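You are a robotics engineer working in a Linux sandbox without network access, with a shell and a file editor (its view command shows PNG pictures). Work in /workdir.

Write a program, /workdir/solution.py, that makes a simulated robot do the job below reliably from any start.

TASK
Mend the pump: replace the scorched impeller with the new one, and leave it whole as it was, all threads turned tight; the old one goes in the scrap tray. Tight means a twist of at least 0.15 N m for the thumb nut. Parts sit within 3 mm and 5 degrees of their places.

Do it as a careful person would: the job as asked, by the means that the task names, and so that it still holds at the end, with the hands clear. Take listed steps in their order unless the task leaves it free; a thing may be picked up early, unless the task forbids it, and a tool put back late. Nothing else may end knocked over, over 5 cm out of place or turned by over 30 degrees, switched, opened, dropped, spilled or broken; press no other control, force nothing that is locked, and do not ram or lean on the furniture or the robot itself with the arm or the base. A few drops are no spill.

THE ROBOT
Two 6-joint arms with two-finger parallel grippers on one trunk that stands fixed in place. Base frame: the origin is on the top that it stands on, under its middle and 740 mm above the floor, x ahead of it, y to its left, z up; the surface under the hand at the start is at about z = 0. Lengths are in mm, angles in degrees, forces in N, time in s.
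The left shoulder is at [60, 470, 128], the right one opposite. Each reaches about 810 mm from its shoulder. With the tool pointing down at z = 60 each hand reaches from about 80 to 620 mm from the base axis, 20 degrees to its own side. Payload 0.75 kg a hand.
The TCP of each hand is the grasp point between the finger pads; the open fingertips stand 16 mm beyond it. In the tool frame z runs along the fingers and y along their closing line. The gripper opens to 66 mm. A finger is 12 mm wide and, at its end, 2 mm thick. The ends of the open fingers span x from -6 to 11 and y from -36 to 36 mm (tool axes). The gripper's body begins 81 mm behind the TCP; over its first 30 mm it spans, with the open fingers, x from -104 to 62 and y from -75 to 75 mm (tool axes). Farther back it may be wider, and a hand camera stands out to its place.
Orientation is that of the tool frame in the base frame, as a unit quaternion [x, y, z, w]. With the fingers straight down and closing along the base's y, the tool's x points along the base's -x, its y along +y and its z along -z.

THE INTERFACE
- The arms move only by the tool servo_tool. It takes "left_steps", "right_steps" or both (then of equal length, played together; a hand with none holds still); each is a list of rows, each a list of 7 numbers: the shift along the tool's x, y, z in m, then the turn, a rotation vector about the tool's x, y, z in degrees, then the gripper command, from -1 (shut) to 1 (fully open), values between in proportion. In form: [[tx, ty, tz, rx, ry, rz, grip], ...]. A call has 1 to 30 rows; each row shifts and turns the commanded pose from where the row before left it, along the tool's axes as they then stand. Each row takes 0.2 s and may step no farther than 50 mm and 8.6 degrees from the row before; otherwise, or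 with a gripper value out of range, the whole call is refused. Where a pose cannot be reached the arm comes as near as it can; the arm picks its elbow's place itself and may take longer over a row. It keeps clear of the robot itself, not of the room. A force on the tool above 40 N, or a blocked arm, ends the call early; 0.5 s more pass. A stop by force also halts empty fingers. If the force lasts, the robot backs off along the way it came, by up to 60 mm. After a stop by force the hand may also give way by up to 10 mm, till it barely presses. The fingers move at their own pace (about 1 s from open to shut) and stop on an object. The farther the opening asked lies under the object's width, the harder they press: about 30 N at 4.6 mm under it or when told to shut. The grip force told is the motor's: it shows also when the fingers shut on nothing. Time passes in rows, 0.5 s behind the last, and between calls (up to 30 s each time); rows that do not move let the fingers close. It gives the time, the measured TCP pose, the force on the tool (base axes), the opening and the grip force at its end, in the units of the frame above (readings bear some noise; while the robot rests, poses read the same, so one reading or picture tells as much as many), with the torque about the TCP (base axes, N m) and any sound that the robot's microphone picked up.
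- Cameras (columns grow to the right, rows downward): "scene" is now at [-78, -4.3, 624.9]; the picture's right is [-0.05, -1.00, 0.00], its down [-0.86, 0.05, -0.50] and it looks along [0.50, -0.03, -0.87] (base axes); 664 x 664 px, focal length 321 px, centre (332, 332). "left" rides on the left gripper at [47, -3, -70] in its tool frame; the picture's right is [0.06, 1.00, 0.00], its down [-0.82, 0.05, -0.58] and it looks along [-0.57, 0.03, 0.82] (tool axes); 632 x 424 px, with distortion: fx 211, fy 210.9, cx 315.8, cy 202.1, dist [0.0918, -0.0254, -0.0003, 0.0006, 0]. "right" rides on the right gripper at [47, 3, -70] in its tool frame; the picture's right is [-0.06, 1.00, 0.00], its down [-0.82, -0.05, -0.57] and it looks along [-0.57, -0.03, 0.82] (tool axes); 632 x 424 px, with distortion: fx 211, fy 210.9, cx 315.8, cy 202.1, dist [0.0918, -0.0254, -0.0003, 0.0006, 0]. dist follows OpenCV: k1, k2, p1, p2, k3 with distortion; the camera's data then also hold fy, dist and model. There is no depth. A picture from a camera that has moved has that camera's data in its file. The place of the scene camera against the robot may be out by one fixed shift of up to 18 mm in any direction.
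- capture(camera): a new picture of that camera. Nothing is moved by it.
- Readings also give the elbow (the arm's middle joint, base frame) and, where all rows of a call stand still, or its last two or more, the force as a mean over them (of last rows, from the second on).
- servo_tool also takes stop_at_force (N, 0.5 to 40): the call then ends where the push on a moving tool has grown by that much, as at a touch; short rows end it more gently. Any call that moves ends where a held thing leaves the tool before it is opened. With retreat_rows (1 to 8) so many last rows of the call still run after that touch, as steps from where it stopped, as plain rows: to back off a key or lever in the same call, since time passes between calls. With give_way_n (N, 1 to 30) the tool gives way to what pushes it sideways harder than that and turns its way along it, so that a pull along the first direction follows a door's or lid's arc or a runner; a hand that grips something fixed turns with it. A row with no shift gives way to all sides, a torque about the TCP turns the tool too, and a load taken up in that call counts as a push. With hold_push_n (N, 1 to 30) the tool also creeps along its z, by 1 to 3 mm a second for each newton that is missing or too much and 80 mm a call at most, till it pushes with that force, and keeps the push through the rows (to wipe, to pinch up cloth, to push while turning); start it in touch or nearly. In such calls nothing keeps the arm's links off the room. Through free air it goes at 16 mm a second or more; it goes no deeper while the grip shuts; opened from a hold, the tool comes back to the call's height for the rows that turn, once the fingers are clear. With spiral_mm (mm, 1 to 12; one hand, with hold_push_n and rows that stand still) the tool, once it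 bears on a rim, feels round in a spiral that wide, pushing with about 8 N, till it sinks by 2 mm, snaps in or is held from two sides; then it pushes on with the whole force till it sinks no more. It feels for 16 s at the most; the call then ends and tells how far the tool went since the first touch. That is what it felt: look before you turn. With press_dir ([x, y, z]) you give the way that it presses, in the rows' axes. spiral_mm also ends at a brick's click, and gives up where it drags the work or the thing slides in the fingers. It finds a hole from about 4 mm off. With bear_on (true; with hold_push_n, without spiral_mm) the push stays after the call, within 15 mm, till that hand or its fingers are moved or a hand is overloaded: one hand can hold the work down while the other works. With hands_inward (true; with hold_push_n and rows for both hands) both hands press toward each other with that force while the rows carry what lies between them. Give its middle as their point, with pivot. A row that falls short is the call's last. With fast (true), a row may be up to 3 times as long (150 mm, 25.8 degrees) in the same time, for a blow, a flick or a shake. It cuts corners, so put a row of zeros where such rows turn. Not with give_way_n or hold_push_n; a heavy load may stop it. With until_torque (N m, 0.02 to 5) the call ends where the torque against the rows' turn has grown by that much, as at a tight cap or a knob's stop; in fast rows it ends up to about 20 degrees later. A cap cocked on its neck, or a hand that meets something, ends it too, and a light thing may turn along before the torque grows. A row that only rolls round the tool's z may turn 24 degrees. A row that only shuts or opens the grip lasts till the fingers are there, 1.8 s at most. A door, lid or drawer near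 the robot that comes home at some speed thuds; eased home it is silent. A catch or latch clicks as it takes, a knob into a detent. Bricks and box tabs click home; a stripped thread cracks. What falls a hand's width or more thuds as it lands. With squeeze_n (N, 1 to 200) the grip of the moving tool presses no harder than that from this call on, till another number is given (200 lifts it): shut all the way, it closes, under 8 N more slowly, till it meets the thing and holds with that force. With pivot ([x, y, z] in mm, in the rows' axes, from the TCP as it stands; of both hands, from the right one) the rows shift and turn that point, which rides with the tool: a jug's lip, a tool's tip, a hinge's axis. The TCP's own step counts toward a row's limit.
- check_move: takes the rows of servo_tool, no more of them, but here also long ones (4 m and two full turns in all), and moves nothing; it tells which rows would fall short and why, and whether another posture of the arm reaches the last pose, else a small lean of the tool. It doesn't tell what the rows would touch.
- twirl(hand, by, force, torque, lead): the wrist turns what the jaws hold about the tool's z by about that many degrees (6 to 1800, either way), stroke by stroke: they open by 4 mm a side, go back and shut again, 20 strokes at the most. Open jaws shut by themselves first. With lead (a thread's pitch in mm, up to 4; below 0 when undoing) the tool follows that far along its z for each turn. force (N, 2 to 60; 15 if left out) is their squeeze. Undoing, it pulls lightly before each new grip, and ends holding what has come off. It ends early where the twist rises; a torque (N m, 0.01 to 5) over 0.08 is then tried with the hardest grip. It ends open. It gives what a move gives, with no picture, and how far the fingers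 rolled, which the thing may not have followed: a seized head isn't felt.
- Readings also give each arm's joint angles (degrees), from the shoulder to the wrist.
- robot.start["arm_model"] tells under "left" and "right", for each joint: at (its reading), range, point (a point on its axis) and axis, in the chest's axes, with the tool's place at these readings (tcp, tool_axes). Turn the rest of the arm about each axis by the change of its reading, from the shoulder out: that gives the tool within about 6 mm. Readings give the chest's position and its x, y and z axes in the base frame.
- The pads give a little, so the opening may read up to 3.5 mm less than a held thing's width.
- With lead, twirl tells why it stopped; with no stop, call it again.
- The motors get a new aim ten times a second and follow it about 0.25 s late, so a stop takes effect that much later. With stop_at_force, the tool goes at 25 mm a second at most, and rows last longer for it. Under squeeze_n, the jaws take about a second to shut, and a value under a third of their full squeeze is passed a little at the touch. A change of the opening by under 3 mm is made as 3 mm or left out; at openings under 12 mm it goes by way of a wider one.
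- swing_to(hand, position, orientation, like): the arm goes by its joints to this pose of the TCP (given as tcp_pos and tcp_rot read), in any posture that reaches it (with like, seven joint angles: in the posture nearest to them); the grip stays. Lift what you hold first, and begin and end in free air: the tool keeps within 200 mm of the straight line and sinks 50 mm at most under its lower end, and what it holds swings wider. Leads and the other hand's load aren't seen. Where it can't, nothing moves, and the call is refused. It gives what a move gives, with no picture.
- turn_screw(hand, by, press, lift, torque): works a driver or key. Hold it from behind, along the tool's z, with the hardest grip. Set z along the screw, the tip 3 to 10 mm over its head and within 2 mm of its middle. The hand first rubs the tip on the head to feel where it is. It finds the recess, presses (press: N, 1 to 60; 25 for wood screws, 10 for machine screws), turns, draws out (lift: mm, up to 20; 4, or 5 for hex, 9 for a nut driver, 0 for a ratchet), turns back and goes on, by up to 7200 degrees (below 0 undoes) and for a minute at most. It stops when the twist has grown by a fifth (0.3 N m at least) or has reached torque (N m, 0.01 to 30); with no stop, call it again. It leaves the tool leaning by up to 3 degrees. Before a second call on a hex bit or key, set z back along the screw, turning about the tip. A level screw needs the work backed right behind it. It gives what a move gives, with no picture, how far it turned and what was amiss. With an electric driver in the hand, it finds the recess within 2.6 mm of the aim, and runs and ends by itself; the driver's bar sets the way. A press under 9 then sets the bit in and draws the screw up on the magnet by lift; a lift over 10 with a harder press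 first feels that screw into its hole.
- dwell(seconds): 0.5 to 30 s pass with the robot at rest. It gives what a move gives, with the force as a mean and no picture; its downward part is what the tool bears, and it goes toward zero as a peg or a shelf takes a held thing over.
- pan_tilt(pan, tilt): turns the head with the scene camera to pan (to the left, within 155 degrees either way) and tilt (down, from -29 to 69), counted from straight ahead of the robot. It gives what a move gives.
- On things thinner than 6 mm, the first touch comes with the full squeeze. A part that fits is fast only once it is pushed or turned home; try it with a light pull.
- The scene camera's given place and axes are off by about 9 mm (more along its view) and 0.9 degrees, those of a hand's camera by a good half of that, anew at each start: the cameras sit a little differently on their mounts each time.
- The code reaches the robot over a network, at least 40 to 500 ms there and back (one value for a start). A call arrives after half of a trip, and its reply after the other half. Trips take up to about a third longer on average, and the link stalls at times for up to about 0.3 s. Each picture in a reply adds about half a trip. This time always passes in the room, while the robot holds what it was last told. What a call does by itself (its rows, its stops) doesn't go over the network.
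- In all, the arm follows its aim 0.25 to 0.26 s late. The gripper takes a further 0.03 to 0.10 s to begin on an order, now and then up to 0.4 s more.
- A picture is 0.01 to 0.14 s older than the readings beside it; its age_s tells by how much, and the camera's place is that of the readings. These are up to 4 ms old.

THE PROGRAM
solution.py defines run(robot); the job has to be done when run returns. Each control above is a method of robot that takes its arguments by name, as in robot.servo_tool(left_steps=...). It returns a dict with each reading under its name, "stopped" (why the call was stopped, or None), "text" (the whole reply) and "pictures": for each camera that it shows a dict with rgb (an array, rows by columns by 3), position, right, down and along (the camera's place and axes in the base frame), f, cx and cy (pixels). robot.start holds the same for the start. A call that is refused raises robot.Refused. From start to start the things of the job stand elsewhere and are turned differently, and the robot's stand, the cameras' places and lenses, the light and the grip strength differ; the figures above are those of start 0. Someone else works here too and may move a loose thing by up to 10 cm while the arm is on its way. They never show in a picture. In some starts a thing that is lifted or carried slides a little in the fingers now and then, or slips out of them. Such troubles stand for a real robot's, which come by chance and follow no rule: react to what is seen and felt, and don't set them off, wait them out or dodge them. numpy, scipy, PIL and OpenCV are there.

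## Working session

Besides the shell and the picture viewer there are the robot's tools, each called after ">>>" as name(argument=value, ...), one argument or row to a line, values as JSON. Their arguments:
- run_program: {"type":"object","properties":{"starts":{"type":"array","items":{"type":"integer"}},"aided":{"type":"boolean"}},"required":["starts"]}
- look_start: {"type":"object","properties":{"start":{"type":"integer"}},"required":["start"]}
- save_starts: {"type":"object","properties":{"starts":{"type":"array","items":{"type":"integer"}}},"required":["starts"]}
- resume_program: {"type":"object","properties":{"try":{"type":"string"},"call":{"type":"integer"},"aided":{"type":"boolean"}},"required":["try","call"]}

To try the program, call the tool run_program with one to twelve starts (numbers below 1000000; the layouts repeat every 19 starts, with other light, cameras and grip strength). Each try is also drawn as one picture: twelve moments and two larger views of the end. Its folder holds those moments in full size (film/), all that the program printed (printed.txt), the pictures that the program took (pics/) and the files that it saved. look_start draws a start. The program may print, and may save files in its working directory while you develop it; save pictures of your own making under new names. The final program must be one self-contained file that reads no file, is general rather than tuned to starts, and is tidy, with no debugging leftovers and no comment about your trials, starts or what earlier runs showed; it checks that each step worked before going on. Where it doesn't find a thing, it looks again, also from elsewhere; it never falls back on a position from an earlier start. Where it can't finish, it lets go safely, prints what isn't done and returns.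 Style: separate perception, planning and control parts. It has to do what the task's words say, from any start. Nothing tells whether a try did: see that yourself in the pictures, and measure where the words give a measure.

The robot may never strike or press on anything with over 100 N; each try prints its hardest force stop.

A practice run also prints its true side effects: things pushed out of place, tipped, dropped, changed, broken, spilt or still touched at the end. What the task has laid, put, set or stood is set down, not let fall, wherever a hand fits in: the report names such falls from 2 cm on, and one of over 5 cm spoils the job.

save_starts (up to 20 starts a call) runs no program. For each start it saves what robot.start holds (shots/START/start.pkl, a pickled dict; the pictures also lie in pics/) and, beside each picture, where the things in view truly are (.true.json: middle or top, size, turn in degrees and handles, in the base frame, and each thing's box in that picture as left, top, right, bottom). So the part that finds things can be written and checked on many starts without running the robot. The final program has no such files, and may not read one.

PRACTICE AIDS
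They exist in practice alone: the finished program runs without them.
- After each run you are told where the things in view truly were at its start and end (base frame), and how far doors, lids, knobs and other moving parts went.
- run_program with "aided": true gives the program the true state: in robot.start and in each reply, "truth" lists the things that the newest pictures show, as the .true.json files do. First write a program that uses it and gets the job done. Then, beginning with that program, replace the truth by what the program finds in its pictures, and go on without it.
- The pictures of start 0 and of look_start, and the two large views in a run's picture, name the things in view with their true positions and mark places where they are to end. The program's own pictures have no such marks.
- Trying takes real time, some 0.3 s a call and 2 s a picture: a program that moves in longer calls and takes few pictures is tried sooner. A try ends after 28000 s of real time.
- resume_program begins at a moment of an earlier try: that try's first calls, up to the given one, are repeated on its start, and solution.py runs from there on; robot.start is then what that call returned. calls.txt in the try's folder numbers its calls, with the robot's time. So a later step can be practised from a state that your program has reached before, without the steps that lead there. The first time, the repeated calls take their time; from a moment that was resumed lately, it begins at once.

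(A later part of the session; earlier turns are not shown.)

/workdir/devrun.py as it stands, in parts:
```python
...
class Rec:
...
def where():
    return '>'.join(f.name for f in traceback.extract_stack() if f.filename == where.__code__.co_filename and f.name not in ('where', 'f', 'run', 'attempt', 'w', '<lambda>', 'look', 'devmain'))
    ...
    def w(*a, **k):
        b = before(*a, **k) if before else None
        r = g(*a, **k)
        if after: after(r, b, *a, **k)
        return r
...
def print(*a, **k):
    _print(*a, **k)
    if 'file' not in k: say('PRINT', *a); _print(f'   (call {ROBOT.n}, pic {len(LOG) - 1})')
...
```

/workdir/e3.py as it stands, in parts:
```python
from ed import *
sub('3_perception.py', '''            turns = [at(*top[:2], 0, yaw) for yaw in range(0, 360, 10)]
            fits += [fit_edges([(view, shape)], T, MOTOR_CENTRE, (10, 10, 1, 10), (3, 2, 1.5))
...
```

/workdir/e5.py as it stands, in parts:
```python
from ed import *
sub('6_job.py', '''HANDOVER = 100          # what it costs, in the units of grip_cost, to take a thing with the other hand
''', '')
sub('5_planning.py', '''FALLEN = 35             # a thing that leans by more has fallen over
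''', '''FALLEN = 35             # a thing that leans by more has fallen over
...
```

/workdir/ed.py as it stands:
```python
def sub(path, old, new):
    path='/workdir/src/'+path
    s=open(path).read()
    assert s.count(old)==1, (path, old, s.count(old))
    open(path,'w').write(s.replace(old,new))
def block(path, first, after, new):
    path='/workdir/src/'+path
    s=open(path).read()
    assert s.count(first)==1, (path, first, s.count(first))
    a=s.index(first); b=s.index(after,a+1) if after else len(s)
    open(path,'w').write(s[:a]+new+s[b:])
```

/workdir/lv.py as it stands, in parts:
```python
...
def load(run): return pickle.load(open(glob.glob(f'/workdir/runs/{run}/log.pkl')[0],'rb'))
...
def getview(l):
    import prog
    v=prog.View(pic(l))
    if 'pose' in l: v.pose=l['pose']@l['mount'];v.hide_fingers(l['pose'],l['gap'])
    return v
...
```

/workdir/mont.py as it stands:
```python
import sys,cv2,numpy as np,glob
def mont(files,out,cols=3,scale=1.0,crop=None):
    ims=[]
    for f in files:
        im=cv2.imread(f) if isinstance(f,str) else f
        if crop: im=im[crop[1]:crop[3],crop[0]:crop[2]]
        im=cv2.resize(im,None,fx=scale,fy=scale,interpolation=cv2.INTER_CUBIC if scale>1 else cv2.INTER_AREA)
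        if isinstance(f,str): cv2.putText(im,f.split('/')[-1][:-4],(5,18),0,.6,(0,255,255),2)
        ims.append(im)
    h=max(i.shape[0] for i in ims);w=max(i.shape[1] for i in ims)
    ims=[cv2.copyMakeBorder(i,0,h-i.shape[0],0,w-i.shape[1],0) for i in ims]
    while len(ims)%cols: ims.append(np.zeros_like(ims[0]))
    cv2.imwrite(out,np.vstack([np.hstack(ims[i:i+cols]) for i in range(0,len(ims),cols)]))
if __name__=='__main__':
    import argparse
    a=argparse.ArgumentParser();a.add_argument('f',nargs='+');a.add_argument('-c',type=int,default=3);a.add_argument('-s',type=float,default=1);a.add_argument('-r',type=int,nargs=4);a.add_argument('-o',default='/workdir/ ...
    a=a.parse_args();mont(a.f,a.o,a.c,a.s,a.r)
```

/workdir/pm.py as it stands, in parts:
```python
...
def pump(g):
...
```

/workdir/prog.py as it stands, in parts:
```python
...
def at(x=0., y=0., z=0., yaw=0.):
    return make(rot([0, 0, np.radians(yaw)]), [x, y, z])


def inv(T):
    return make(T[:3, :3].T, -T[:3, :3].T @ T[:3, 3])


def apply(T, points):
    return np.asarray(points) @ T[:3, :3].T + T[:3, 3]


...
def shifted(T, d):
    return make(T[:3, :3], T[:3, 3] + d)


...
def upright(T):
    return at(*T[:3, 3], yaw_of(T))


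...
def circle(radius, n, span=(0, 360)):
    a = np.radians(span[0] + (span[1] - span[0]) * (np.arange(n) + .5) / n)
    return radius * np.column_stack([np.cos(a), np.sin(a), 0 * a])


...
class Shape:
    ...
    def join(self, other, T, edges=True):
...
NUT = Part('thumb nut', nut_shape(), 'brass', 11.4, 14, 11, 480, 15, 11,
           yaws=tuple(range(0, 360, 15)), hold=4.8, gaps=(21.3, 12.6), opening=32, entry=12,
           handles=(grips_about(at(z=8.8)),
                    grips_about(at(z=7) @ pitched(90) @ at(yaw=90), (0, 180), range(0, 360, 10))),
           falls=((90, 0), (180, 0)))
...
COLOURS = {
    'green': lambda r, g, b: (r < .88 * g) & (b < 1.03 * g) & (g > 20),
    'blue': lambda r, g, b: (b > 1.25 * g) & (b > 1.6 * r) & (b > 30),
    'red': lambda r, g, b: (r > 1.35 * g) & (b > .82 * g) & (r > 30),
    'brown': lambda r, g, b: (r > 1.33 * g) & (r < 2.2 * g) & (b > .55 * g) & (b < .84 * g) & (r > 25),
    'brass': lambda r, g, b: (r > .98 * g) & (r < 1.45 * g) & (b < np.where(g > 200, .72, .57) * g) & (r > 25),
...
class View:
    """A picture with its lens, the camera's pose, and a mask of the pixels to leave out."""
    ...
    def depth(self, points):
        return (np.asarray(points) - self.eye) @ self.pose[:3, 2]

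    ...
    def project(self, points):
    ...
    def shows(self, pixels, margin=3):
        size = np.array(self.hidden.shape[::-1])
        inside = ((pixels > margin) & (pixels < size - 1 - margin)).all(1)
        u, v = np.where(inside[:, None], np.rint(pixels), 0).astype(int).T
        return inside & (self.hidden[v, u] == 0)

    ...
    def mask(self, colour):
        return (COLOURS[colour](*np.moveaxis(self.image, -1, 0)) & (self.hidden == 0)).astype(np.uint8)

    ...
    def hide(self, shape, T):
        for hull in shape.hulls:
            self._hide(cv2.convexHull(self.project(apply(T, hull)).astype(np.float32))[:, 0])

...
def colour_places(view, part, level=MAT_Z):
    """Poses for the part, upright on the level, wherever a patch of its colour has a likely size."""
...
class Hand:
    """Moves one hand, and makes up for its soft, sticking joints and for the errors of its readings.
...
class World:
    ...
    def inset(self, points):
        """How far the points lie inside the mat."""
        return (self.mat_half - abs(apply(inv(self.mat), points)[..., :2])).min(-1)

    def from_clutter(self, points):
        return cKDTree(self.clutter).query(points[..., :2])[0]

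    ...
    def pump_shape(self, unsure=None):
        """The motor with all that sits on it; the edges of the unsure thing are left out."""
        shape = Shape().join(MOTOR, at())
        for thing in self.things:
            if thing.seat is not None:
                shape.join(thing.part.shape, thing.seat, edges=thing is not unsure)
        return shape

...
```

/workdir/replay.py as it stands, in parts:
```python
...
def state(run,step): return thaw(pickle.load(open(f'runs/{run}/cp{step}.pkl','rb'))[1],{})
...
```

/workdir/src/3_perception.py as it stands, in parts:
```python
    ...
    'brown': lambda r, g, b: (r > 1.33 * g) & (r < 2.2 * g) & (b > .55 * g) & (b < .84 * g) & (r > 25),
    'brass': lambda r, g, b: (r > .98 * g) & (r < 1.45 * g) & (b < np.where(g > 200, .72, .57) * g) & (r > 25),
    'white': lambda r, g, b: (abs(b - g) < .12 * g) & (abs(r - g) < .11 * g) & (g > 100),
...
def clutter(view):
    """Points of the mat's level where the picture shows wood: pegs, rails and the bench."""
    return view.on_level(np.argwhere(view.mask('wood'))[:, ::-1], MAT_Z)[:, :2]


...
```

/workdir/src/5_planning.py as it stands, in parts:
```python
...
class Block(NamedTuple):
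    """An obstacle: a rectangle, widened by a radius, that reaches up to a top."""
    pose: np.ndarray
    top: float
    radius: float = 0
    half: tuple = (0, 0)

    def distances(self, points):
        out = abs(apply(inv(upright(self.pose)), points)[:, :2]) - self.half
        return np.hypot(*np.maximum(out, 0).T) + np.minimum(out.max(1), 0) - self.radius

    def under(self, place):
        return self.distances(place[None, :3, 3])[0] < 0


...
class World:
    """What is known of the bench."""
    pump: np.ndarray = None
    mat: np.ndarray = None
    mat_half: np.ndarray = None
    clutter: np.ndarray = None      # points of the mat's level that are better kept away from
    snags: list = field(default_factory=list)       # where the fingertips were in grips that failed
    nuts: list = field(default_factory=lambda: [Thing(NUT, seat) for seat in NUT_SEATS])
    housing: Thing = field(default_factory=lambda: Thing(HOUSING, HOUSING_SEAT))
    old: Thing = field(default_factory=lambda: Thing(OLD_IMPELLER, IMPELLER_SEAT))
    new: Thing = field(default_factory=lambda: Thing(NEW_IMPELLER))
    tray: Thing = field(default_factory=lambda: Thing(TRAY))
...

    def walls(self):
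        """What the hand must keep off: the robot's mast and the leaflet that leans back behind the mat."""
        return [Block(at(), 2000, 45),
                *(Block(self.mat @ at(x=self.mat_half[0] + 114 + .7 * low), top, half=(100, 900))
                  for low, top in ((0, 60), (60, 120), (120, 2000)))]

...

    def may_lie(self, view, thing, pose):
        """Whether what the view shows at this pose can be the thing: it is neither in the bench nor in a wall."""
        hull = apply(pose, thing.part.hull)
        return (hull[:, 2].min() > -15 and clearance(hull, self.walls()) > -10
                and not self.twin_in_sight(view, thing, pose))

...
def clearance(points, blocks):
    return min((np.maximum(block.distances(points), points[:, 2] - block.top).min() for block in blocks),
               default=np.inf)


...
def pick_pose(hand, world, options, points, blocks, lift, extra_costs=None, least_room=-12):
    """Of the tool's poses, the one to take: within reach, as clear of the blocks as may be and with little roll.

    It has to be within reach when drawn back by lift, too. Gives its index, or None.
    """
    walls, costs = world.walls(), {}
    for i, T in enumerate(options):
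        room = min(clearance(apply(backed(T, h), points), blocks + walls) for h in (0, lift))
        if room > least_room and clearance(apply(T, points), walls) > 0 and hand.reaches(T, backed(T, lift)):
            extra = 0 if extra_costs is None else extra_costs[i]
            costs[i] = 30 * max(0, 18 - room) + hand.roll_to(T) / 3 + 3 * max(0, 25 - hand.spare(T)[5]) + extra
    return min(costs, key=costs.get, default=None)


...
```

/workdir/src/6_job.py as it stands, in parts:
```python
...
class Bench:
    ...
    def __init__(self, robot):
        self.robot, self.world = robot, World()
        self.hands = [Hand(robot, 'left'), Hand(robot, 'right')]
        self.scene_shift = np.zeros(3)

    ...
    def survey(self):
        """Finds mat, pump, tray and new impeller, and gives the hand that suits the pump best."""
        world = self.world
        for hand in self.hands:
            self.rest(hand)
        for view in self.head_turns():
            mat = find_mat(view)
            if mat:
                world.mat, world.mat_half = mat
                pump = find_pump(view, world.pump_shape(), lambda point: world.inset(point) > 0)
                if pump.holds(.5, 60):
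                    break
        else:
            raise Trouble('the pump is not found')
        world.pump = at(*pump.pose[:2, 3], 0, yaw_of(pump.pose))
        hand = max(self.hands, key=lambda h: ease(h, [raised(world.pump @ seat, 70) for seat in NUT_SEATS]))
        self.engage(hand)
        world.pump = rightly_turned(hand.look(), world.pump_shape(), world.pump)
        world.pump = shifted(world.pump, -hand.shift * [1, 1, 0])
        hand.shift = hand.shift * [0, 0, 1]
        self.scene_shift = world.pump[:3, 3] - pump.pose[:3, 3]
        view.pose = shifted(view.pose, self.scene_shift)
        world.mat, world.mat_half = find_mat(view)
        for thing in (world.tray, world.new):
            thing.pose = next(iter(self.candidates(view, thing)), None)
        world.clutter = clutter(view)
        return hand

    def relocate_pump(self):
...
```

View /workdir/start0/pics/000_scene.png

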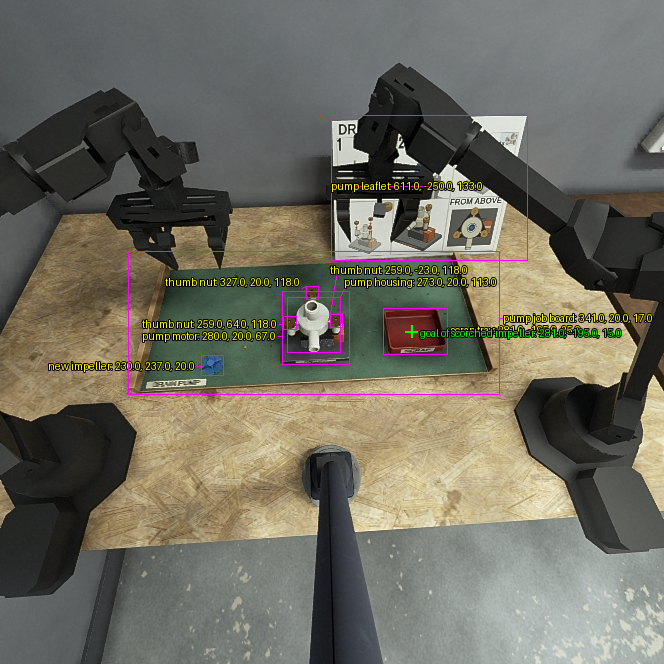

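```bash
cd /workdir && ls; cat lv.py | head -60; cat cfg_f.py; cat xinj.py; cat cfg_r.py; cat mk.sh; cat t55.py
```

```text
F.pkl
G.pkl
G7.pkl
G9.pkl
X6.pkl
a.txt
arm.py
b.txt
base.py
build.sh
cfg.py
cfg_f.py
cfg_f1.py
cfg_r.py
cl.py
col.pkl
common.py
dev.py
devrun.py
e1.py
e2.py
e3.py
e4.py
e5.py
e6.py
e7.py
ed.py
exp1.py
exp10.py
exp11.py
exp12.py
exp13.py
exp14.py
exp2.py
exp3.py
exp4.py
exp5.py
exp6.py
exp7.py
exp8.py
exp9.py
final_a.py
fit1.py
fit2.py
fit3.py
fit4.py
fit5.py
fit6.py
fit7.py
fit8.py
fit9.py
g1.py
hand.py
inj
ins.pkl
ins.sh
kin.py
logview.py
lv.py
mk.sh
models.py
mont.py
nuts.pkl
o1.txt
o2.txt
ph.sh
pics
plot.py
plot2.py
pm.py
poses6.pkl
prog.py
pv.py
reg1.py
reg2.py
replay.py
replay2.py
runs
shots
solution.py
src
src_021
src_022
src_023
src_026
src_030
src_036
src_044
src_045
src_052
src_057
src_059
start0
t1.py
t10.py
t11.py
t12.py
t13.py
t14.py
t15.py
t16.py
t17.py
t18.py
t19.py
t2.py
t20.py
t21.py
t22.py
t23.py
t24.py
t25.py
t26.py
t27.py
t28.py
t29.py
t3.py
t30.py
t31.py
t32.py
t33.py
t33.txt
t34.py
t35.py
t36.py
t37.py
t38.py
t39.py
t4.py
t40.py
t41.py
t42.py
t43.py
t44.py
t45.py
t46.py
t47.py
t48.py
t49.py
t5.py
t50.py
t51.py
t52.py
t53.py
t54.py
t55.py
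t6.py
t7.py
t8.py
t9.py
tr.sh
tt.py
v
vis.py
xg.py
xh.py
xinj.py
xp.py
xq.py
xw.py
import pickle,sys,glob,cv2,numpy as np,argparse
from mont import mont
def load(run): return pickle.load(open(glob.glob(f'/workdir/runs/{run}/log.pkl')[0],'rb'))
def pic(l):
    p=dict(l['pic']);p['rgb']=cv2.imdecode(p['rgb'],1);return p
def getview(l):
    import prog
    v=prog.View(pic(l))
    if 'pose' in l: v.pose=l['pose']@l['mount'];v.hide_fingers(l['pose'],l['gap'])
    return v
def show(items,cols=3,scale=1,crop=None,fits=True):
    ims=[]
    for name,l in items:
        im=pic(l)['rgb'][:,:,::-1].copy();o=np.zeros(2)
        if crop: im=im[crop[1]:crop[3],crop[0]:crop[2]];o=np.array(crop[:2])
        im=cv2.resize(im,None,fx=scale,fy=scale,interpolation=cv2.INTER_CUBIC if scale>1 else cv2.INTER_AREA)
        txt=''
        for f,col in zip(l['fits'][-3:] if fits else [],[(0,0,255),(255,0,255),(0,255,255)]):
            for p in f['pix']:
                q=(p-o+.5)*scale-.5;cv2.circle(im,(int(q[0]*16),int(q[1]*16)),14,col,-1,cv2.LINE_AA,4)
            txt+=f" {f['share']:.2f}"
        cv2.putText(im,f"{name} {l['where'][-40:]}{txt}",(3,14),0,.45,(0,255,255),1);ims.append(im)
    mont(ims,'/workdir/v/a.png',cols)
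if __name__=='__main__':
    a=argparse.ArgumentParser();a.add_argument('i',nargs='+');a.add_argument('-c',type=int,default=3);a.add_argument('-s',type=float,default=1);a.add_argument('-r',type=int,nargs=4);a.add_argument('-n',action='store_true')
    a=a.parse_args();items=[]
    for x in a.i:
        if '_' in x: L=load(x);run=x
        else: items.append((run[-3:]+':'+x,L[int(x)]))
    show(items,a.c,a.s,a.r,not a.n)
_rng = np.random.default_rng(5)
def _spot(lo, hi):
    r, a = _rng.uniform(lo, hi), _rng.uniform(0, 2 * np.pi)
    return round(r * np.cos(a)), round(r * np.sin(a))
FAULTS = [[('over', 1, *_spot(18, 32)), ('over', 2, *_spot(30, 65)), ('over', 3, *_spot(0, 32))] for _ in range(12)]
LAST, LEAVE = 4, False
# ---- fault injection: each process takes the next job of the list
import os
def take_ticket():
    for i in range(100):
        try: os.close(os.open(f'/workdir/inj/{i}', os.O_CREAT | os.O_EXCL)); return i
        except FileExistsError: pass
STEP = [0]
_attempt = Repair.attempt
def attempt(self, step, *a, **k):
    STEP[0] = [i for i, s in enumerate(self.steps()) if s[1] == step and (len(s) < 3 or s[2] is a[0])][0]
    if FAULT[0] is None: FAULT[0] = list(FAULTS[take_ticket() % len(FAULTS)]); _print('FAULT', FAULT[0])
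    for f in list(FAULT[0]):
        if f[0] == 'belief' and f[1] == STEP[0]:
            FAULT[0].remove(f); w = self.world; say('INJECT', f)
            if f[2] == 'pump': w.pump = shifted(w.pump, [*f[3], 0])
            else: t = w.nuts[int(f[2])] if f[2] in '012' else getattr(w, f[2]); t.pose = shifted(t.pose, [*f[3], 0])
    return _attempt(self, step, *a, **k)
Repair.attempt = attempt
FAULT = [None]
_travel = Bench.travel
def travel(self, hand, goal, *ignored):
    for f in FAULT[0] or []:
        if f[0] == 'drop' and f[1] == STEP[0] and hand.load:
            FAULT[0].remove(f); way = plan_way(hand, goal, self.world.blocks(hand.load, *ignored))
            hand.follow(way[:max(1, int(len(way) * f[2]))]); say('INJECT', f, hand.load_pose[:3, 3])
            self_gap = hand.gap; load, hand.load = hand.load, None; hand.grip(self_gap + 5); hand.load = load; hand.grip(0)
    return _travel(self, hand, goal, *ignored)
Bench.travel = travel
_travel2 = Bench.travel
def travel(self, hand, goal, *ignored):
    for f in FAULT[0] or []:
        if f[0] == 'over' and f[1] == STEP[0] and hand.load:
            FAULT[0].remove(f); w = self.world; blocks = w.blocks(hand.load)
            spot = apply(w.pump, [f[2], f[3], 0]); lp = hand.load_pose
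            T = shifted(hand.pose, [*(spot - lp[:3, 3])[:2], 0])
            T = raised(T, lift_needed(apply(T, hand_points(hand)), blocks))
            if not hand.reaches(T): say('INJECT unreachable'); break
            _travel2(self, hand, T); say('INJECT', f, hand.load_pose[:3, 3])
            gap = hand.gap; load, hand.load = hand.load, None; hand.grip(gap + 5)
            d = (goal[:3, 3] - T[:3, 3]) * [1, 1, 0]; T = shifted(T, 25 * unit(d + 1e-6))
            hand.move(raised(T, max(12, lift_needed(apply(T, hand_points(hand)), blocks))))
            hand.load = load; hand.grip(0)
    return _travel2(self, hand, goal, *ignored)
Bench.travel = travel
LAST, TRIES, LEAVE = 99, 6, False
RESUME = [('052_start111', 6, 7), ('045_start98', 6, 7), ('036_start71', 6, 7)]
#!/bin/bash
# mk.sh [extra files]: prog.py is the bare program, solution.py the program plus extras
cat /workdir/src/[1-9]_*.py > /workdir/prog.py
cat /workdir/prog.py "$@" > /workdir/solution.py
from replay import *
import json,time
b=state('058_start116',1); w=b.world
run='059_start135'
def pic(f):
    j=json.load(open(f'runs/{run}/pics/{f}.json')); j['rgb']=cv2.imread(f'runs/{run}/pics/{f}.png')[:,:,::-1]; return j
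w.nuts[0].seat=None; w.nuts[0].pose=at(427,-152,11); nut=w.nuts[1]; nut.seat=None
print(w.pump[:3,3])
class H:
    load=None
    def look(s): 
        v=View(s.p); v.pose=s.T; v.hide_fingers(s.T@inv(s.mount),s.gap); return v
rng=np.random.default_rng(0)
for f,gap in (('163_right',32),('167_right',32),('169_right',32),('171_right',32),('173_right',32),('185_left',66)):
    h=H(); h.p=pic(f); h.gap=gap; h.mount=b.hands[f.endswith('right')].mount
    v=View(h.p); fit=track_pump(v,w.pump_shape(),w.pump,60)
    T0=w.pump@inv(fit.pose)@v.pose if fit.holds(.5,30) else v.pose
    for k in range(3):
        h.T=v.pose if k==1 else T0 if k==0 else nudged(T0,np.r_[rng.normal(0,4,3),rng.normal(0,.03,3)],np.zeros(3))
        nut.pose=at(312,-131,112); t=time.time()
        c=b.candidates(h.look(),nut); r=b.spot(h,nut)
        print(f,k,round(fit.share,2),[T[:3,3].round().tolist() for T in c],r,apply(nut.pose,[0,0,7]),round(tilt_of(nut.pose)),round(time.time()-t,1))
v=View(pic('165_scene')); fit=find_pump_near(v,w.pump_shape(),w.pump); v.pose=w.pump@inv(fit.pose)@v.pose;nut.pose=at(312,-131,112)
print([T[:3,3].round().tolist() for T in b.candidates(v,nut)])
nut.pose=at(280,-103,111.4)
for h in b.hands:
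    g=plan_grip(h,w,nut); print(h.side,None if g is None else (skew_of(g),yaw_of(nut.pose@g@np.diag([-1,1,-1,1])),grip_room(w,nut,g)))
```

```bash
cd /workdir && cat replay.py; ls runs | tail -30; ls runs/060_start111; grep -n "leaflet" -r runs/060_start111/*.txt | head; sed -n 1,60p devrun.py
```

```text
"""Replays the pictures of housing insertions through see_pump, compares with the truth."""
import sys,glob,pickle,lv,numpy as np
import prog
from prog import *
np.set_printoptions(precision=1,suppress=True,linewidth=190)
CONST={k:v for k,v in vars(prog).items() if isinstance(v,Part)}
def thaw(v,memo):
    if isinstance(v,list): return [thaw(x,memo) for x in v]
    if isinstance(v,tuple) and v and isinstance(v[0],str):
        if v[0]=='@robot': return None
        if v[0]=='@const': return CONST[v[1]]
        if v[0]=='@ref': return memo[v[1]]
        if v[0]=='@obj':
            o=memo[v[2]]=object.__new__(getattr(prog,v[1]));o.__dict__.update({k:thaw(x,memo) for k,x in v[3].items()});return o
    return v
def state(run,step): return thaw(pickle.load(open(f'runs/{run}/cp{step}.pkl','rb'))[1],{})
if __name__=='__main__':
  for d in sorted(glob.glob('runs/'+sys.argv[1])):
    run=d[5:]
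    if not glob.glob(d+'/cp8.pkl'): continue
    L=lv.load(run);b=state(run,7);h=b.worker;w=b.world
    idx=[i for i,l in enumerate(L) if 'fit_housing>insert' in l['where']]
    h.load=w.housing;w.housing.pose=None;E=[]
    for k,i in enumerate(idx):
        l=L[i];h.q=l['q'];h.read=h.arm.pose(h.q);h.gap=l['gap']
        if k==0: h.correct(l['pose']);h.hold=l['hold']
        def look(l=l):
            v=View(lv.pic(l));v.pose=h.pose@h.mount;v.hide_fingers(h.pose,h.gap);return v
        h.look=look
        b.see_pump(h,leeway=40 if k==0 else 0)
        t={x['name']:x for x in l['truth']};m=t.get('pump motor');hs=t['pump housing']
        if m is None: continue
        M=at(*m['centre'][:2],0,m['yaw']+90)
        true=apply(inv(M),hs['centre'])+[.7,0,0]
        est=apply(inv(w.pump)@h.load_pose,[-6.2,0,28.1])
        if est[2]-28.1>118 and est[2]-28.1<135: E.append(est-true)
    E=np.array(E);print(run,len(E),'mean',E.mean(0),'max',abs(E).max(0),flush=True)
058_start127
058_start129
058_start131
058_start132
058_start133
058_start134
059_start135
059_start136
059_start137
059_start138
059_start139
059_start140
059_start141
059_start142
059_start143
059_start144
059_start145
059_start146
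060_start111
060_start112
060_start113
060_start114
060_start115
060_start116
060_start117
060_start118
060_start119
060_start120
060_start121
060_start135
calls.pkl
calls.txt
cp0.pkl
cp1.pkl
cp2.pkl
film
film.png
log.pkl
pics
printed.txt
solution.py
trace.txt


# ---------------------------------------------------------------- dev harness
import pickle, glob, sys, time, traceback
np.set_printoptions(precision=2, suppress=True, linewidth=200)
LOG, CALLS = [], []
TRACE = open('trace.txt', 'w')
class Rec:
    def __init__(s, robot): s._r = robot; s.n = 0; s.t = 0; s.start = robot.start; s.Refused = robot.Refused; s.truth = None
    def __getattr__(s, name):
        if name.startswith('_'): raise AttributeError(name)
        def f(**k):
            r = getattr(s._r, name)(**k); s.n += 1; s.t = r.get('t', s.t)
            CALLS.append((s.n, name, k, {a: b for a, b in r.items() if a not in ('pictures', 'truth')}))
            if name == 'capture':
                p = dict(r['pictures'][k['camera']]); p['rgb'] = cv2.imencode('.png', p['rgb'])[1]
                LOG.append(dict(n=s.n, cam=k['camera'], pic=p, truth=r.get('truth'), fits=[], where=where()))
                s.truth = r.get('truth')
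            extra = [l for l in r['text'].split('\n') if l and not l.startswith(('left', 'right', 'chest', 'head', 't:'))]
            if name == 'servo_tool' and (extra or r['stopped']): say('REPLY', r['stopped'], extra)
            return r
        return f
ROBOT = None
def where():
    return '>'.join(f.name for f in traceback.extract_stack() if f.filename == where.__code__.co_filename and f.name not in ('where', 'f', 'run', 'attempt', 'w', '<lambda>', 'look', 'devmain'))
def say(*a): print(f'[{ROBOT.n} t{ROBOT.t:.0f} p{len(LOG) - 1}]', *a, file=TRACE, flush=True)
def six(T): return np.r_[T[:3, 3], np.degrees(rotvec(T[:3, :3]))]
def spy(owner, name, before=None, after=None):
    g = owner[name] if isinstance(owner, dict) else getattr(owner, name)
    static = not isinstance(owner, dict) and isinstance(owner.__dict__.get(name), staticmethod)
    def w(*a, **k):
        b = before(*a, **k) if before else None
        r = g(*a, **k)
        if after: after(r, b, *a, **k)
        return r
    if isinstance(owner, dict): owner[name] = w
    else: setattr(owner, name, staticmethod(w) if static else w)
def logfit(kind, view, fit, name, ref=None, shape=None):
    if LOG and fit.pose is not None:
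        LOG[-1]['fits'].append(dict(kind=kind, name=name, cam=view.pose.copy(), pose=fit.pose, ref=ref, share=fit.share, count=fit.count, pix=outline(view, shape, fit.pose)[1].astype(np.float32)))
    say('   ', kind, name, round(fit.share, 2), fit.count, '' if fit.pose is None else offset(ref, fit.pose) if ref is not None else six(fit.pose))
G = globals()
spy(G, 'track_pump', after=lambda r, b, v, s, p, leeway=0: logfit('pump', v, r, leeway, p, s))
spy(G, 'track_part', after=lambda r, b, v, part, p, *a, **k: logfit('track', v, r, part.name, p, part.shape))
spy(G, 'find_part', after=lambda r, b, v, part, p: logfit('find', v, r, part.name, None, part.shape))
spy(G, 'find_pump', after=lambda r, b, v, s, *a: logfit('findpump', v, r, '', None, s))
spy(G, 'colour_share', after=lambda r, b, *a: say('    colour', round(r, 2)))
spy(G, 'find_fingers', after=lambda r, b, *a: say('fingers', round(r.share, 2), six(r.pose)))
spy(G, 'plan_set_down', after=lambda r, b, h, w, s, *a: say('parking', s[:3, 3], None if r is None else round(tilt_of(r))))
def hs(h): return f'{h.side[0]} tip {apply(h.pose, [0, 0, TIP])} F{h.force} gap {h.gap}'
def lookafter(v, b, h, **k): LOG[-1].update(pose=h.pose, mount=h.mount, gap=h.gap, hold=h.hold if h.load else None, q=h.q)
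spy(Hand, 'look', after=lookafter)
spy(Hand, 'settle', before=lambda h, *a, **k: ROBOT.n, after=lambda r, b, h, T, *a, **k: say('  settle', ROBOT.n - b, offset(T, h.pose), h.force))
spy(Hand, 'follow', after=lambda r, b, h, P, *a, **k: say('  follow', len(P), hs(h), 'err', offset(P[-1], h.pose)[:3], 'j', np.degrees(h.q).round()))
spy(Hand, 'push', after=lambda r, b, h, d, t=(0, 0, 0): say("  push", np.array(d), np.array(t), hs(h)))
spy(Hand, 'roll', after=lambda r, b, h, s, **k: say('  roll', len(s), s[-1], r, 'twist', h.twist, hs(h)))
spy(Repair, 'watch_nut', after=lambda r, b, *a: say('  nut height', round(r, 2)))
def load_err(s, h):
    T = [t for t in ROBOT.truth or [] if 'centre' in t]; m = [t for t in T if t['name'] == 'pump motor']; c = [t for t in T if h.load.part.name in t['name']]
    if not m or not c: return ''
```

```bash
cd /workdir && cat > t56.py <<'E'
from replay import *
import json
for d in sorted(glob.glob('runs/05[678]_*')+glob.glob('runs/060_*')):
    run=d[5:]
    if not glob.glob(d+'/cp1.pkl') or not glob.glob(d+'/log.pkl'): continue
    try: w=state(run,1).world
    except Exception as e: print(run,'x',e); continue
    L=lv.load(run); t=[x for l in L[:3] for x in (l['truth'] or []) if 'leaflet' in x['name']]
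    ys=np.arange(-600,601,10)
    s=''
    bare=w.from_clutter(apply(w.mat,np.column_stack([np.full(len(ys),w.mat_half[0]+60),ys,0*ys])))<8
    c=apply(inv(w.mat),t[0]['centre']) if t else np.zeros(3)
    print(run.ljust(13),''.join('.' if b else '#' for b in bare),round(c[1]-210),round(c[1]+210),round(c[0]-96.5-w.mat_half[0]), t[0]['yaw'] if t else '')
E
python t56.py
```

```text
057_start110  #..#........##############################...########.................................................................... -493 -73 23 -89.0
057_start112  ..............#...##..#...####....##########....########............................................................##### -476 -56 16 -91.0
057_start113  ...........###.######..#####....##...######...#########................................................................## -474 -54 17 -90.0
057_start115  .....##########.######...###########....########......................................................................... -547 -127 29 -90.0
057_start118  .#..........##...####...####....###########....#######.................................................................## -480 -60 28 -90.0
057_start119  #.........#################..############...########...................................................................## -514 -94 17 -89.0
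057_start121  ...........##..###.##.#####....##...######....#########.................................................................# -488 -68 16 -90.0
057_start122  ...........#################..#############...########...............................................................#### -487 -67 22 -91.0
057_start123  ..............#################..##..########...########.............................................................##.# -463 -43 19 -89.0
057_start124  ####.......##...#...#..####.....###..######...########................................................................... -473 -53 18 -90.0
057_start128  ............##..........####.....##########....#######...............................................................#### -488 -68 14 -90.0
057_start130  ......###..#..##..######.#####....###########...#########...............................................................# -454 -34 23 -89.0
058_start114  ............#...#####...####....###########...########..................................................................# -476 -56 20 -90.0
058_start116  ......##############...####....###########....##########................................................................. -476 -56 14 -90.0
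058_start118  ##..........#...#####...####....###########....#######..................................................................# -479 -59 24 -90.0
058_start120  .......####################...############...########.................................................................... -495 -75 22 -90.0
058_start125  ........################################..########....................................................................... -524 -104 21 -90.0
058_start126  ...........##..######.######...###########....########.................................................................## -490 -70 6 -90.0
058_start127  ........................####...########...##....#####....#######......................................................### -367 53 26 -89.0
058_start129  #####......#################..############....#######.................................................................... -490 -70 26 -89.0
058_start131  .............##..#####...####....###########....########...............................................................## -479 -59 12 -91.0
058_start132  #...........##..##..#..#####....###########....########................................................................## -480 -60 17 -90.0
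058_start133  ...........##...#####..#####....###########...########................................................................### -470 -50 20 -90.0
058_start134  ...###################..############...#########......................................................................... -551 -131 28 -90.0
060_start111  ....#######...##.######..#####....###########...########................................................................. -464 -44 12 -89.0
060_start112  .............##..##..##..####....###########....########..............................................................### -476 -56 16 -91.0
060_start113  ...........###.######..#####....##...######...#########................................................................## -474 -54 17 -90.0
060_start114  ............#...#####...####....###########...########..................................................................# -476 -56 20 -90.0
060_start115  ....########.########....###########....########......................................................................... -546 -126 31 -90.0
060_start116  .....###############...####....###########....##########................................................................. -476 -56 14 -90.0
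060_start117  #.........#######..#...####....####.######....#########.................................................................# -486 -66 12 -90.0
060_start118  ##..........#...#####...####....###########....#######..................................................................# -480 -60 23 -90.0
060_start119  #.........#################..############...########...................................................................## -514 -94 17 -89.0
060_start120  .......####################...############...########.................................................................... -495 -75 21 -90.0
060_start121  ...........##..###.##.#####....##...######....#########.................................................................# -488 -68 16 -90.0
060_start135  ##.........#########...####.....##########....#########.................................................................. -473 -53 20 -90.0
```

```bash
cd /workdir && cat > t57.py <<'E'
from replay import *
for run,step in (('060_start111',2),('060_start118',2),('060_start115',2),('058_start116',1)):
    L=lv.load(run); b=state(run,step); w=b.world
    print(run,w.mat[:3,3],w.mat_half,w.pump[:3,3])
    idx=[i for i,l in enumerate(L) if l['cam']=='scene']
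    print(idx)
    for i in idx[-2:]:
        v=View(lv.pic(L[i])); v.pose=shifted(v.pose,b.scene_shift)
        print(i,[np.round(t['centre']).tolist() for t in L[i]['truth'] if 'nut' in t['name']],[T[:2,3].round().tolist() for T in colour_places(v,NUT) if w.inset(T[:3,3])>-130])
E
python t57.py
```

```text
060_start111 [344.3 -81.5  11. ] [154.3 354.4] [282.4 -80.8   0. ]
[0, 49]
0 [[327.0, -80.0, 118.0], [259.0, -36.0, 118.0], [259.0, -123.0, 118.0]] [[327.0, -36.0], [329.0, -140.0], [406.0, -87.0]]
49 [[440.0, -63.0, 18.0], [510.0, -201.0, 13.0], [259.0, -124.0, 118.0]] [[329.0, -140.0], [440.0, -61.0], [506.0, -196.0]]
060_start118 [338.   21.5  11. ] [154.5 354.2] [275.9  22.3   0. ]
[0, 48]
0 [[327.0, 20.0, 118.0], [259.0, 64.0, 118.0], [259.0, -23.0, 118.0]] [[323.0, 85.0], [323.0, -20.0], [403.0, 31.0]]
48 [[424.0, 53.0, 18.0], [545.0, 44.0, 11.0], [259.0, -23.0, 118.0]] [[323.0, -20.0], [417.0, 54.0]]
060_start115 [336.  -75.7  11. ] [155.7 354. ] [273.2 -76.5   0. ]
[0, 48]
0 [[327.0, -80.0, 118.0], [259.0, -37.0, 118.0], [259.0, -124.0, 118.0]] [[318.0, -37.0], [317.0, -139.0], [398.0, -88.0]]
48 [[426.0, -47.0, 18.0], [80.0, -187.0, 11.0], [260.0, -124.0, 118.0]] [[72.0, -178.0], [318.0, -140.0], [422.0, -44.0]]
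058_start116 [ 342.8 -134.6   11. ] [156.8 355.5] [ 278.6 -132.3    0. ]
[0, 24, 35]
24 [[513.0, -69.0, 11.0], [259.0, -86.0, 118.0], [259.0, -173.0, 118.0]] [[321.0, -101.0], [319.0, -205.0], [507.0, -70.0]]
35 [[513.0, -69.0, 11.0], [259.0, -86.0, 118.0], [259.0, -173.0, 118.0]] [[322.0, -101.0], [319.0, -205.0]]
```

```bash
cd /workdir && cat > t58.py <<'E'
from replay import *
ims=[]
for run,step in (('060_start118',2),('060_start115',2),('060_start111',2),('058_start116',1)):
    L=lv.load(run); b=state(run,step); w=b.world
    i0=[i for i,l in enumerate(L) if l['cam']=='scene'][1]
    nut=[t['centre'] for t in L[i0]['truth'] if 'nut' in t['name'] and not 181<t['centre'][0]<501][0]
    n=0
    for i in range(i0,len(L)):
        l=L[i]
        if l['cam']=='scene':
            v=View(lv.pic(l)); v.pose=shifted(v.pose,b.scene_shift)
        else: v=lv.getview(l)
        p=v.project(np.array(nut,float))
        if v.depth(nut)>20 and v.shows(p[None],25)[0] and n<6:
            n+=1
            r=int(max(14,40*v.focal[0]/v.depth(nut)))
            im=np.pad(np.clip(v.image,0,255).astype(np.uint8),((r,r),(r,r),(0,0)))[int(p[1]):int(p[1])+2*r,int(p[0]):int(p[0])+2*r,::-1]
            m=np.pad(v.mask('brass'),r)[int(p[1]):int(p[1])+2*r,int(p[0]):int(p[0])+2*r]*255
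            im=cv2.resize(np.hstack([im,np.dstack([m]*3)]),(300,150),interpolation=cv2.INTER_NEAREST)
            cv2.putText(im,f'{run[-3:]}:{i} d{v.depth(nut):.0f}',(152,12),0,.45,(0,255,255),1); ims.append(im)
from mont import mont
mont(ims,'v/a.png',4)
E
python t58.py
```

```text
(no output)
```

View /workdir/v/a.png

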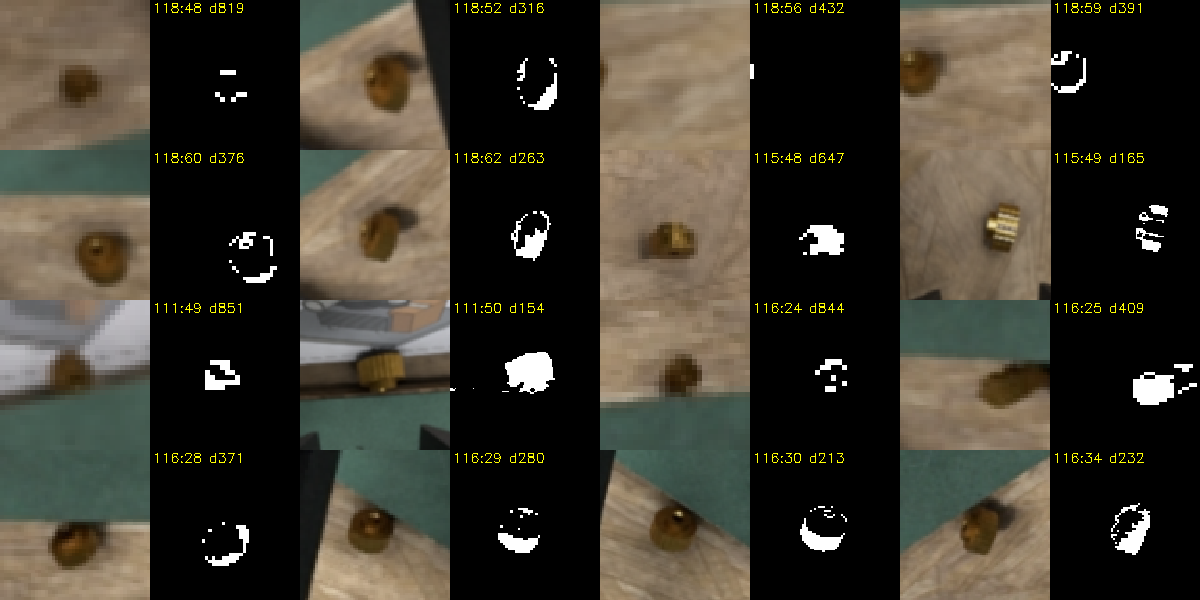

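```bash
cd /workdir && cat > t59.py <<'E'
from replay import *
import prog
old=prog.COLOURS['brass']
new=lambda r, g, b: (r > .98 * g) & (r < 1.9 * g) & (b < np.where(g > 200, .72, .57) * g) & (r > 25)
for run,step in (('060_start118',2),('060_start115',2),('060_start111',2),('058_start116',1),('060_start120',2),('060_start113',2),('060_start135',2),('058_start127',2)):
    L=lv.load(run); b=state(run,step); w=b.world
    res={}
    for i,l in enumerate(L):
        if not l['truth'] or not ('spot' in l['where'] or l['cam']=='scene'): continue
        if l['cam']=='scene':
            v=View(lv.pic(l)); v.pose=shifted(v.pose,b.scene_shift)
        else: v=lv.getview(l)
        v.hide(w.pump_shape(),w.pump)
        nuts=np.array([t['centre'] for t in l['truth'] if 'nut' in t['name'] and t['centre'][2]<40]).reshape(-1,3)
        for name,f in (('old',old),('new',new)):
            prog.COLOURS['brass']=f
            P=[T[:3,3] for T in colour_places(v,NUT) if w.inset(T[:3,3])>-130 and T[0,3]<640]
            hit=[len(nuts) and np.linalg.norm(nuts[:,:2]-p[:2],axis=1).min()<40 for p in P]
            r=res.setdefault((name,l['cam']=='scene'),[0,0,0,[]]); r[0]+=len(nuts); r[1]+=sum(hit); r[2]+=len(P)-sum(hit); r[3]+=[(i,*p[:2].round()) for p,h in zip(P,hit) if not h]
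    print(run,{k:v[:3] for k,v in res.items()}); print('   ',[tuple(map(int,x)) for x in res['new',True][3]][:10],[tuple(map(int,x)) for x in res['new',False][3]][:14])
E
python t59.py
```

```text
060_start118 {('old', True): [2, np.int64(1), np.int64(0)], ('new', True): [2, np.int64(2), np.int64(0)], ('old', False): [41, np.int64(11), np.int64(7)], ('new', False): [41, np.int64(13), np.int64(7)]}
    [] [(24, 314, -54), (51, 181, -334), (53, 179, -334), (60, 332, -335), (65, 356, 26), (69, 581, -357), (71, 556, -361)]
060_start115 {('old', True): [2, np.int64(2), np.int64(1)], ('new', True): [2, np.int64(2), np.int64(1)], ('old', False): [43, np.int64(9), np.int64(1)], ('new', False): [43, np.int64(9), np.int64(3)]}
    [(0, 405, -90)] [(49, 344, -121), (57, 176, -433), (69, 583, -562)]
060_start111 {('old', True): [2, np.int64(2), np.int64(1)], ('new', True): [2, np.int64(2), np.int64(2)], ('old', False): [13, np.int64(3), np.int64(1)], ('new', False): [13, np.int64(3), np.int64(1)]}
    [(0, 207, -442), (0, 413, -85)] [(54, 197, -433)]
058_start116 {('old', True): [2, np.int64(1), np.int64(1)], ('new', True): [2, np.int64(2), np.int64(1)], ('old', False): [13, np.int64(6), np.int64(0)], ('new', False): [13, np.int64(6), np.int64(0)]}
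    [(0, 480, -493)] []
060_start120 {('old', True): [10, np.int64(10), np.int64(0)], ('new', True): [10, np.int64(10), np.int64(0)], ('old', False): [23, np.int64(13), np.int64(3)], ('new', False): [23, np.int64(13), np.int64(3)]}
    [] [(80, 488, -479), (80, 439, -478), (87, 350, -69)]
060_start113 {('old', True): [0, 0, 1], ('new', True): [0, 0, 1], ('old', False): [38, np.int64(21), np.int64(5)], ('new', False): [38, np.int64(22), np.int64(5)]}
    [(0, 417, 22)] [(24, 186, -343), (24, 212, -348), (29, 424, -341), (29, 366, -346), (29, 328, -342)]
060_start135 {('old', True): [6, np.int64(6), np.int64(1)], ('new', True): [6, np.int64(6), np.int64(0)], ('old', False): [42, np.int64(28), np.int64(14)], ('new', False): [42, np.int64(28), np.int64(14)]}
    [] [(50, 476, -475), (72, 341, -180), (74, 347, -88), (75, 413, -499), (75, 249, -489), (75, 212, -482), (75, 183, -479), (75, 360, -246), (78, 350, -85), (79, 347, -91), (103, 412, -498), (103, 358, -487), (122, 277, -472), (127, 328, -478)]
058_start127 {('old', True): [0, 0, 1], ('new', True): [0, 0, 1], ('old', False): [42, np.int64(22), np.int64(1)], ('new', False): [42, np.int64(22), np.int64(1)]}
    [(0, 401, 17)] [(93, 479, -352)]
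```

```bash
cd /workdir && grep -n -B6 -m2 "REPLY" runs/060_start111/trace.txt | cut -c1-330; grep -l "out of reach" runs/05*/trace.txt runs/04*/trace.txt | head -20; python - <<'E'
from replay import *
b=state('060_start111',2)
print([h.arm.points[0] for h in b.hands])
C=pickle.load(open('runs/060_start111/calls.pkl','rb'))
for n,name,k,r in C:
    if 'out of reach' in r['text']:
        print(n,r['text'][:1500]); break
E
```

```text
232-[147 t371 p46]   push [0.12 0.18 4.  ] [0 0 0] r tip [260.93 -37.88 135.69] F[-0.9 -2.6 -2. ] gap 21.6
233-[148 t371 p47]     track thumb nut 0.79 38 [-0.    0.04 -0.3  -0.87 -0.08  0.01]
234-[148 t371 p47] PARK
235-[148 t371 p47] parking [ 415.6  -304.24   11.  ] 0
236-[149 t374 p47]   follow 8 r tip [ 311.82 -103.27  166.28] F[0.9 3.8 1. ] gap 21.6 err [-1.04 -0.39  1.91] j [ 56.  18.  75.  -1.  88. -10.]
237-[149 t374 p47] INJECT ('over', 2, 30, -23) [ 311.8  -103.58  161.32]
238:[150 t375 p47] REPLY None ['heard: thud']
runs/058_start116/trace.txt
[array([ 60. , 470.1,  80.1]), array([  60. , -469.9,   80.1])]
171 t: 441.9
left_tcp_pos: [264.8, 391.8, 249.9]
left_tcp_rot: [0.003, 1.0, 0.002, 0.011]
left_wrist_force: [-0.3, 1.2, 0.6]
left_torque: [0.0, -0.02, 0.02]
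left_finger_gap: 66.0
left_grip_force: 0.0
left_joint angles: [21.5, -27.0, 0.0, 111.8, -0.7, 94.2, 21.1]
left_elbow: [-17.0, 500.1, 421.8]
right_tcp_pos: [179.1, -362.0, 64.1]
right_tcp_rot: [0.937, -0.179, 0.277, 0.115]
right_wrist_force: [2.0, 4.3, -0.4]
right_torque: [-0.01, 0.08, -0.04]
right_finger_gap: 31.7
right_grip_force: 0.0
right_joint angles: [82.2, -20.4, 0.0, 152.8, -33.8, 68.3, -57.6]
right_elbow: [53.2, -518.0, 429.9]
right hand out of reach, approached as far as the arm can: row 15 (row 15: the arm would meet the robot's body; short by 7.0 mm and 1.0 degrees)
right joints allow a turn about the tool's z of: [230.0, -110.0]
chest position: [-0.0, 0.1, 128.1]
chest axes: [[1.0, 0.0, 0.0], [0.0, 1.0, 0.0], [0.0, 0.0, 1.0]]
head pan, tilt: [-13.8, 56.6]
```

```bash
cd /workdir && cp -r src src_060 && cat > e8.py <<'E'
from ed import sub, block
sub('3_perception.py', "(r > .98 * g) & (r < 1.45 * g)", "(r > .98 * g) & (r < 1.9 * g)")
sub('5_planning.py', '''    """An obstacle: a rectangle, widened by a radius, that reaches up to a top."""''',
    '''    """An obstacle: a rectangle, widened by a radius, that reaches up to a top and may lean along its x."""''')
sub('5_planning.py', '''    half: tuple = (0, 0)

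    def distances(self, points):
        out = abs(apply(inv(upright(self.pose)), points)[:, :2]) - self.half
''', '''    half: tuple = (0, 0)
    lean: float = 0

    def distances(self, points):
        out = abs(apply(inv(upright(self.pose)), points)[:, :2] - points[:, 2:] * [self.lean, 0]) - self.half
''')
sub('5_planning.py', '''    """What is known of the bench."""
    pump''', '''    """What is known of the bench."""
    walls: list                     # blocks that the hand must keep off
    pump''')
block('5_planning.py', '    def walls(self):', '    def may_lie(', '''    def note_leaflet(self):
        """Walls off all that lies behind the mat, but for the widest stretch where the bench is seen to be bare."""
        ys = np.arange(-700, 701, 10)
        bare = self.from_clutter(apply(self.mat, [[self.mat_half[0] + 60, y, 0] for y in ys])) < 8
        ends = np.r_[ys[0], ys[~bare], ys[-1]]
        widest = np.diff(ends).argmax()
        self.walls += [Block(self.mat @ at(self.mat_half[0] + 114, y), 2000, half=(100, 525), lean=.7)
                       for y in (ends[widest] - 500, ends[widest + 1] + 500)]

    def within_bounds(self, point):
        """Whether a loose thing may lie here: on the mat or near it, but not in a wall."""
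        return self.inset(point) > -130 and clearance(point[None], self.walls) > 0

''')
sub('5_planning.py', "clearance(hull, self.walls()) > -10", "clearance(hull, self.walls) > -10")
sub('5_planning.py', '''    walls, costs = world.walls(), {}''', '''    walls, costs = world.walls, {}''')
sub('6_job.py', '''        self.robot, self.world = robot, World()
        self.hands = [Hand(robot, 'left'), Hand(robot, 'right')]
''', '''        self.robot, self.hands = robot, [Hand(robot, 'left'), Hand(robot, 'right')]
        mast, shoulders = Block(at(), 2000, 45), [Block(at(*hand.arm.points[0]), 2000, 85) for hand in self.hands]
        self.world = World([mast, *shoulders])
''')
sub('6_job.py', '''        world.clutter = clutter(view)
        return hand''', '''        world.clutter = clutter(view)
        world.note_leaflet()
        return hand''')
E
cat ed.py; grep -n "walls" src/*.py
```

```text
def sub(path, old, new):
    path='/workdir/src/'+path
    s=open(path).read()
    assert s.count(old)==1, (path, old, s.count(old))
    open(path,'w').write(s.replace(old,new))
def block(path, first, after, new):
    path='/workdir/src/'+path
    s=open(path).read()
    assert s.count(first)==1, (path, first, s.count(first))
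    a=s.index(first); b=s.index(after,a+1) if after else len(s)
    open(path,'w').write(s[:a]+new+s[b:])
src/5_planning.py:96:    def walls(self):
src/5_planning.py:109:        return (hull[:, 2].min() > -15 and clearance(hull, self.walls()) > -10
src/5_planning.py:192:    walls, costs = world.walls(), {}
src/5_planning.py:194:        room = min(clearance(apply(backed(T, h), points), blocks + walls) for h in (0, lift))
src/5_planning.py:195:        if room > least_room and clearance(apply(T, points), walls) > 0 and hand.reaches(T, backed(T, lift)):
```

```bash
cd /workdir && python - <<'E'
from replay import *
import json
b=state('060_start111',2); L=lv.load('060_start111')
v=View(lv.pic(L[49])); v.pose=shifted(v.pose,b.scene_shift)
print([t for t in L[49]['truth'] if 'leaflet' in t['name']])
im=np.clip(v.image,0,255).astype(np.uint8)[:,:,::-1].copy()
im=cv2.resize(im,None,fx=3,fy=3,interpolation=cv2.INTER_CUBIC)
t=[t for t in L[49]['truth'] if 'leaflet' in t['name']][0]; c=np.array(t['centre'])
foot=c[0]-96.5
for lean,col in ((.36,(255,0,0)),(.47,(0,0,255)),(.7,(0,255,0))):
    for y in (c[1]-210,c[1]+210):
        P=v.project(np.array([[foot+3+lean*z,y,z] for z in np.linspace(0,265,12)]))
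        for p in P: cv2.circle(im,(int(p[0]*3+1),int(p[1]*3+1)),3,col,-1)
cv2.imwrite('v/a.png',im[200:900,800:1800])
E
```

```text
[{'name': 'pump leaflet', 'centre': [614.0, -329.0, 133.0], 'size': [420.0, 193.0, 265.0], 'yaw': -90.0, 'tilt': 0, 'foot_top_z': [0.0, 265.0]}]
```

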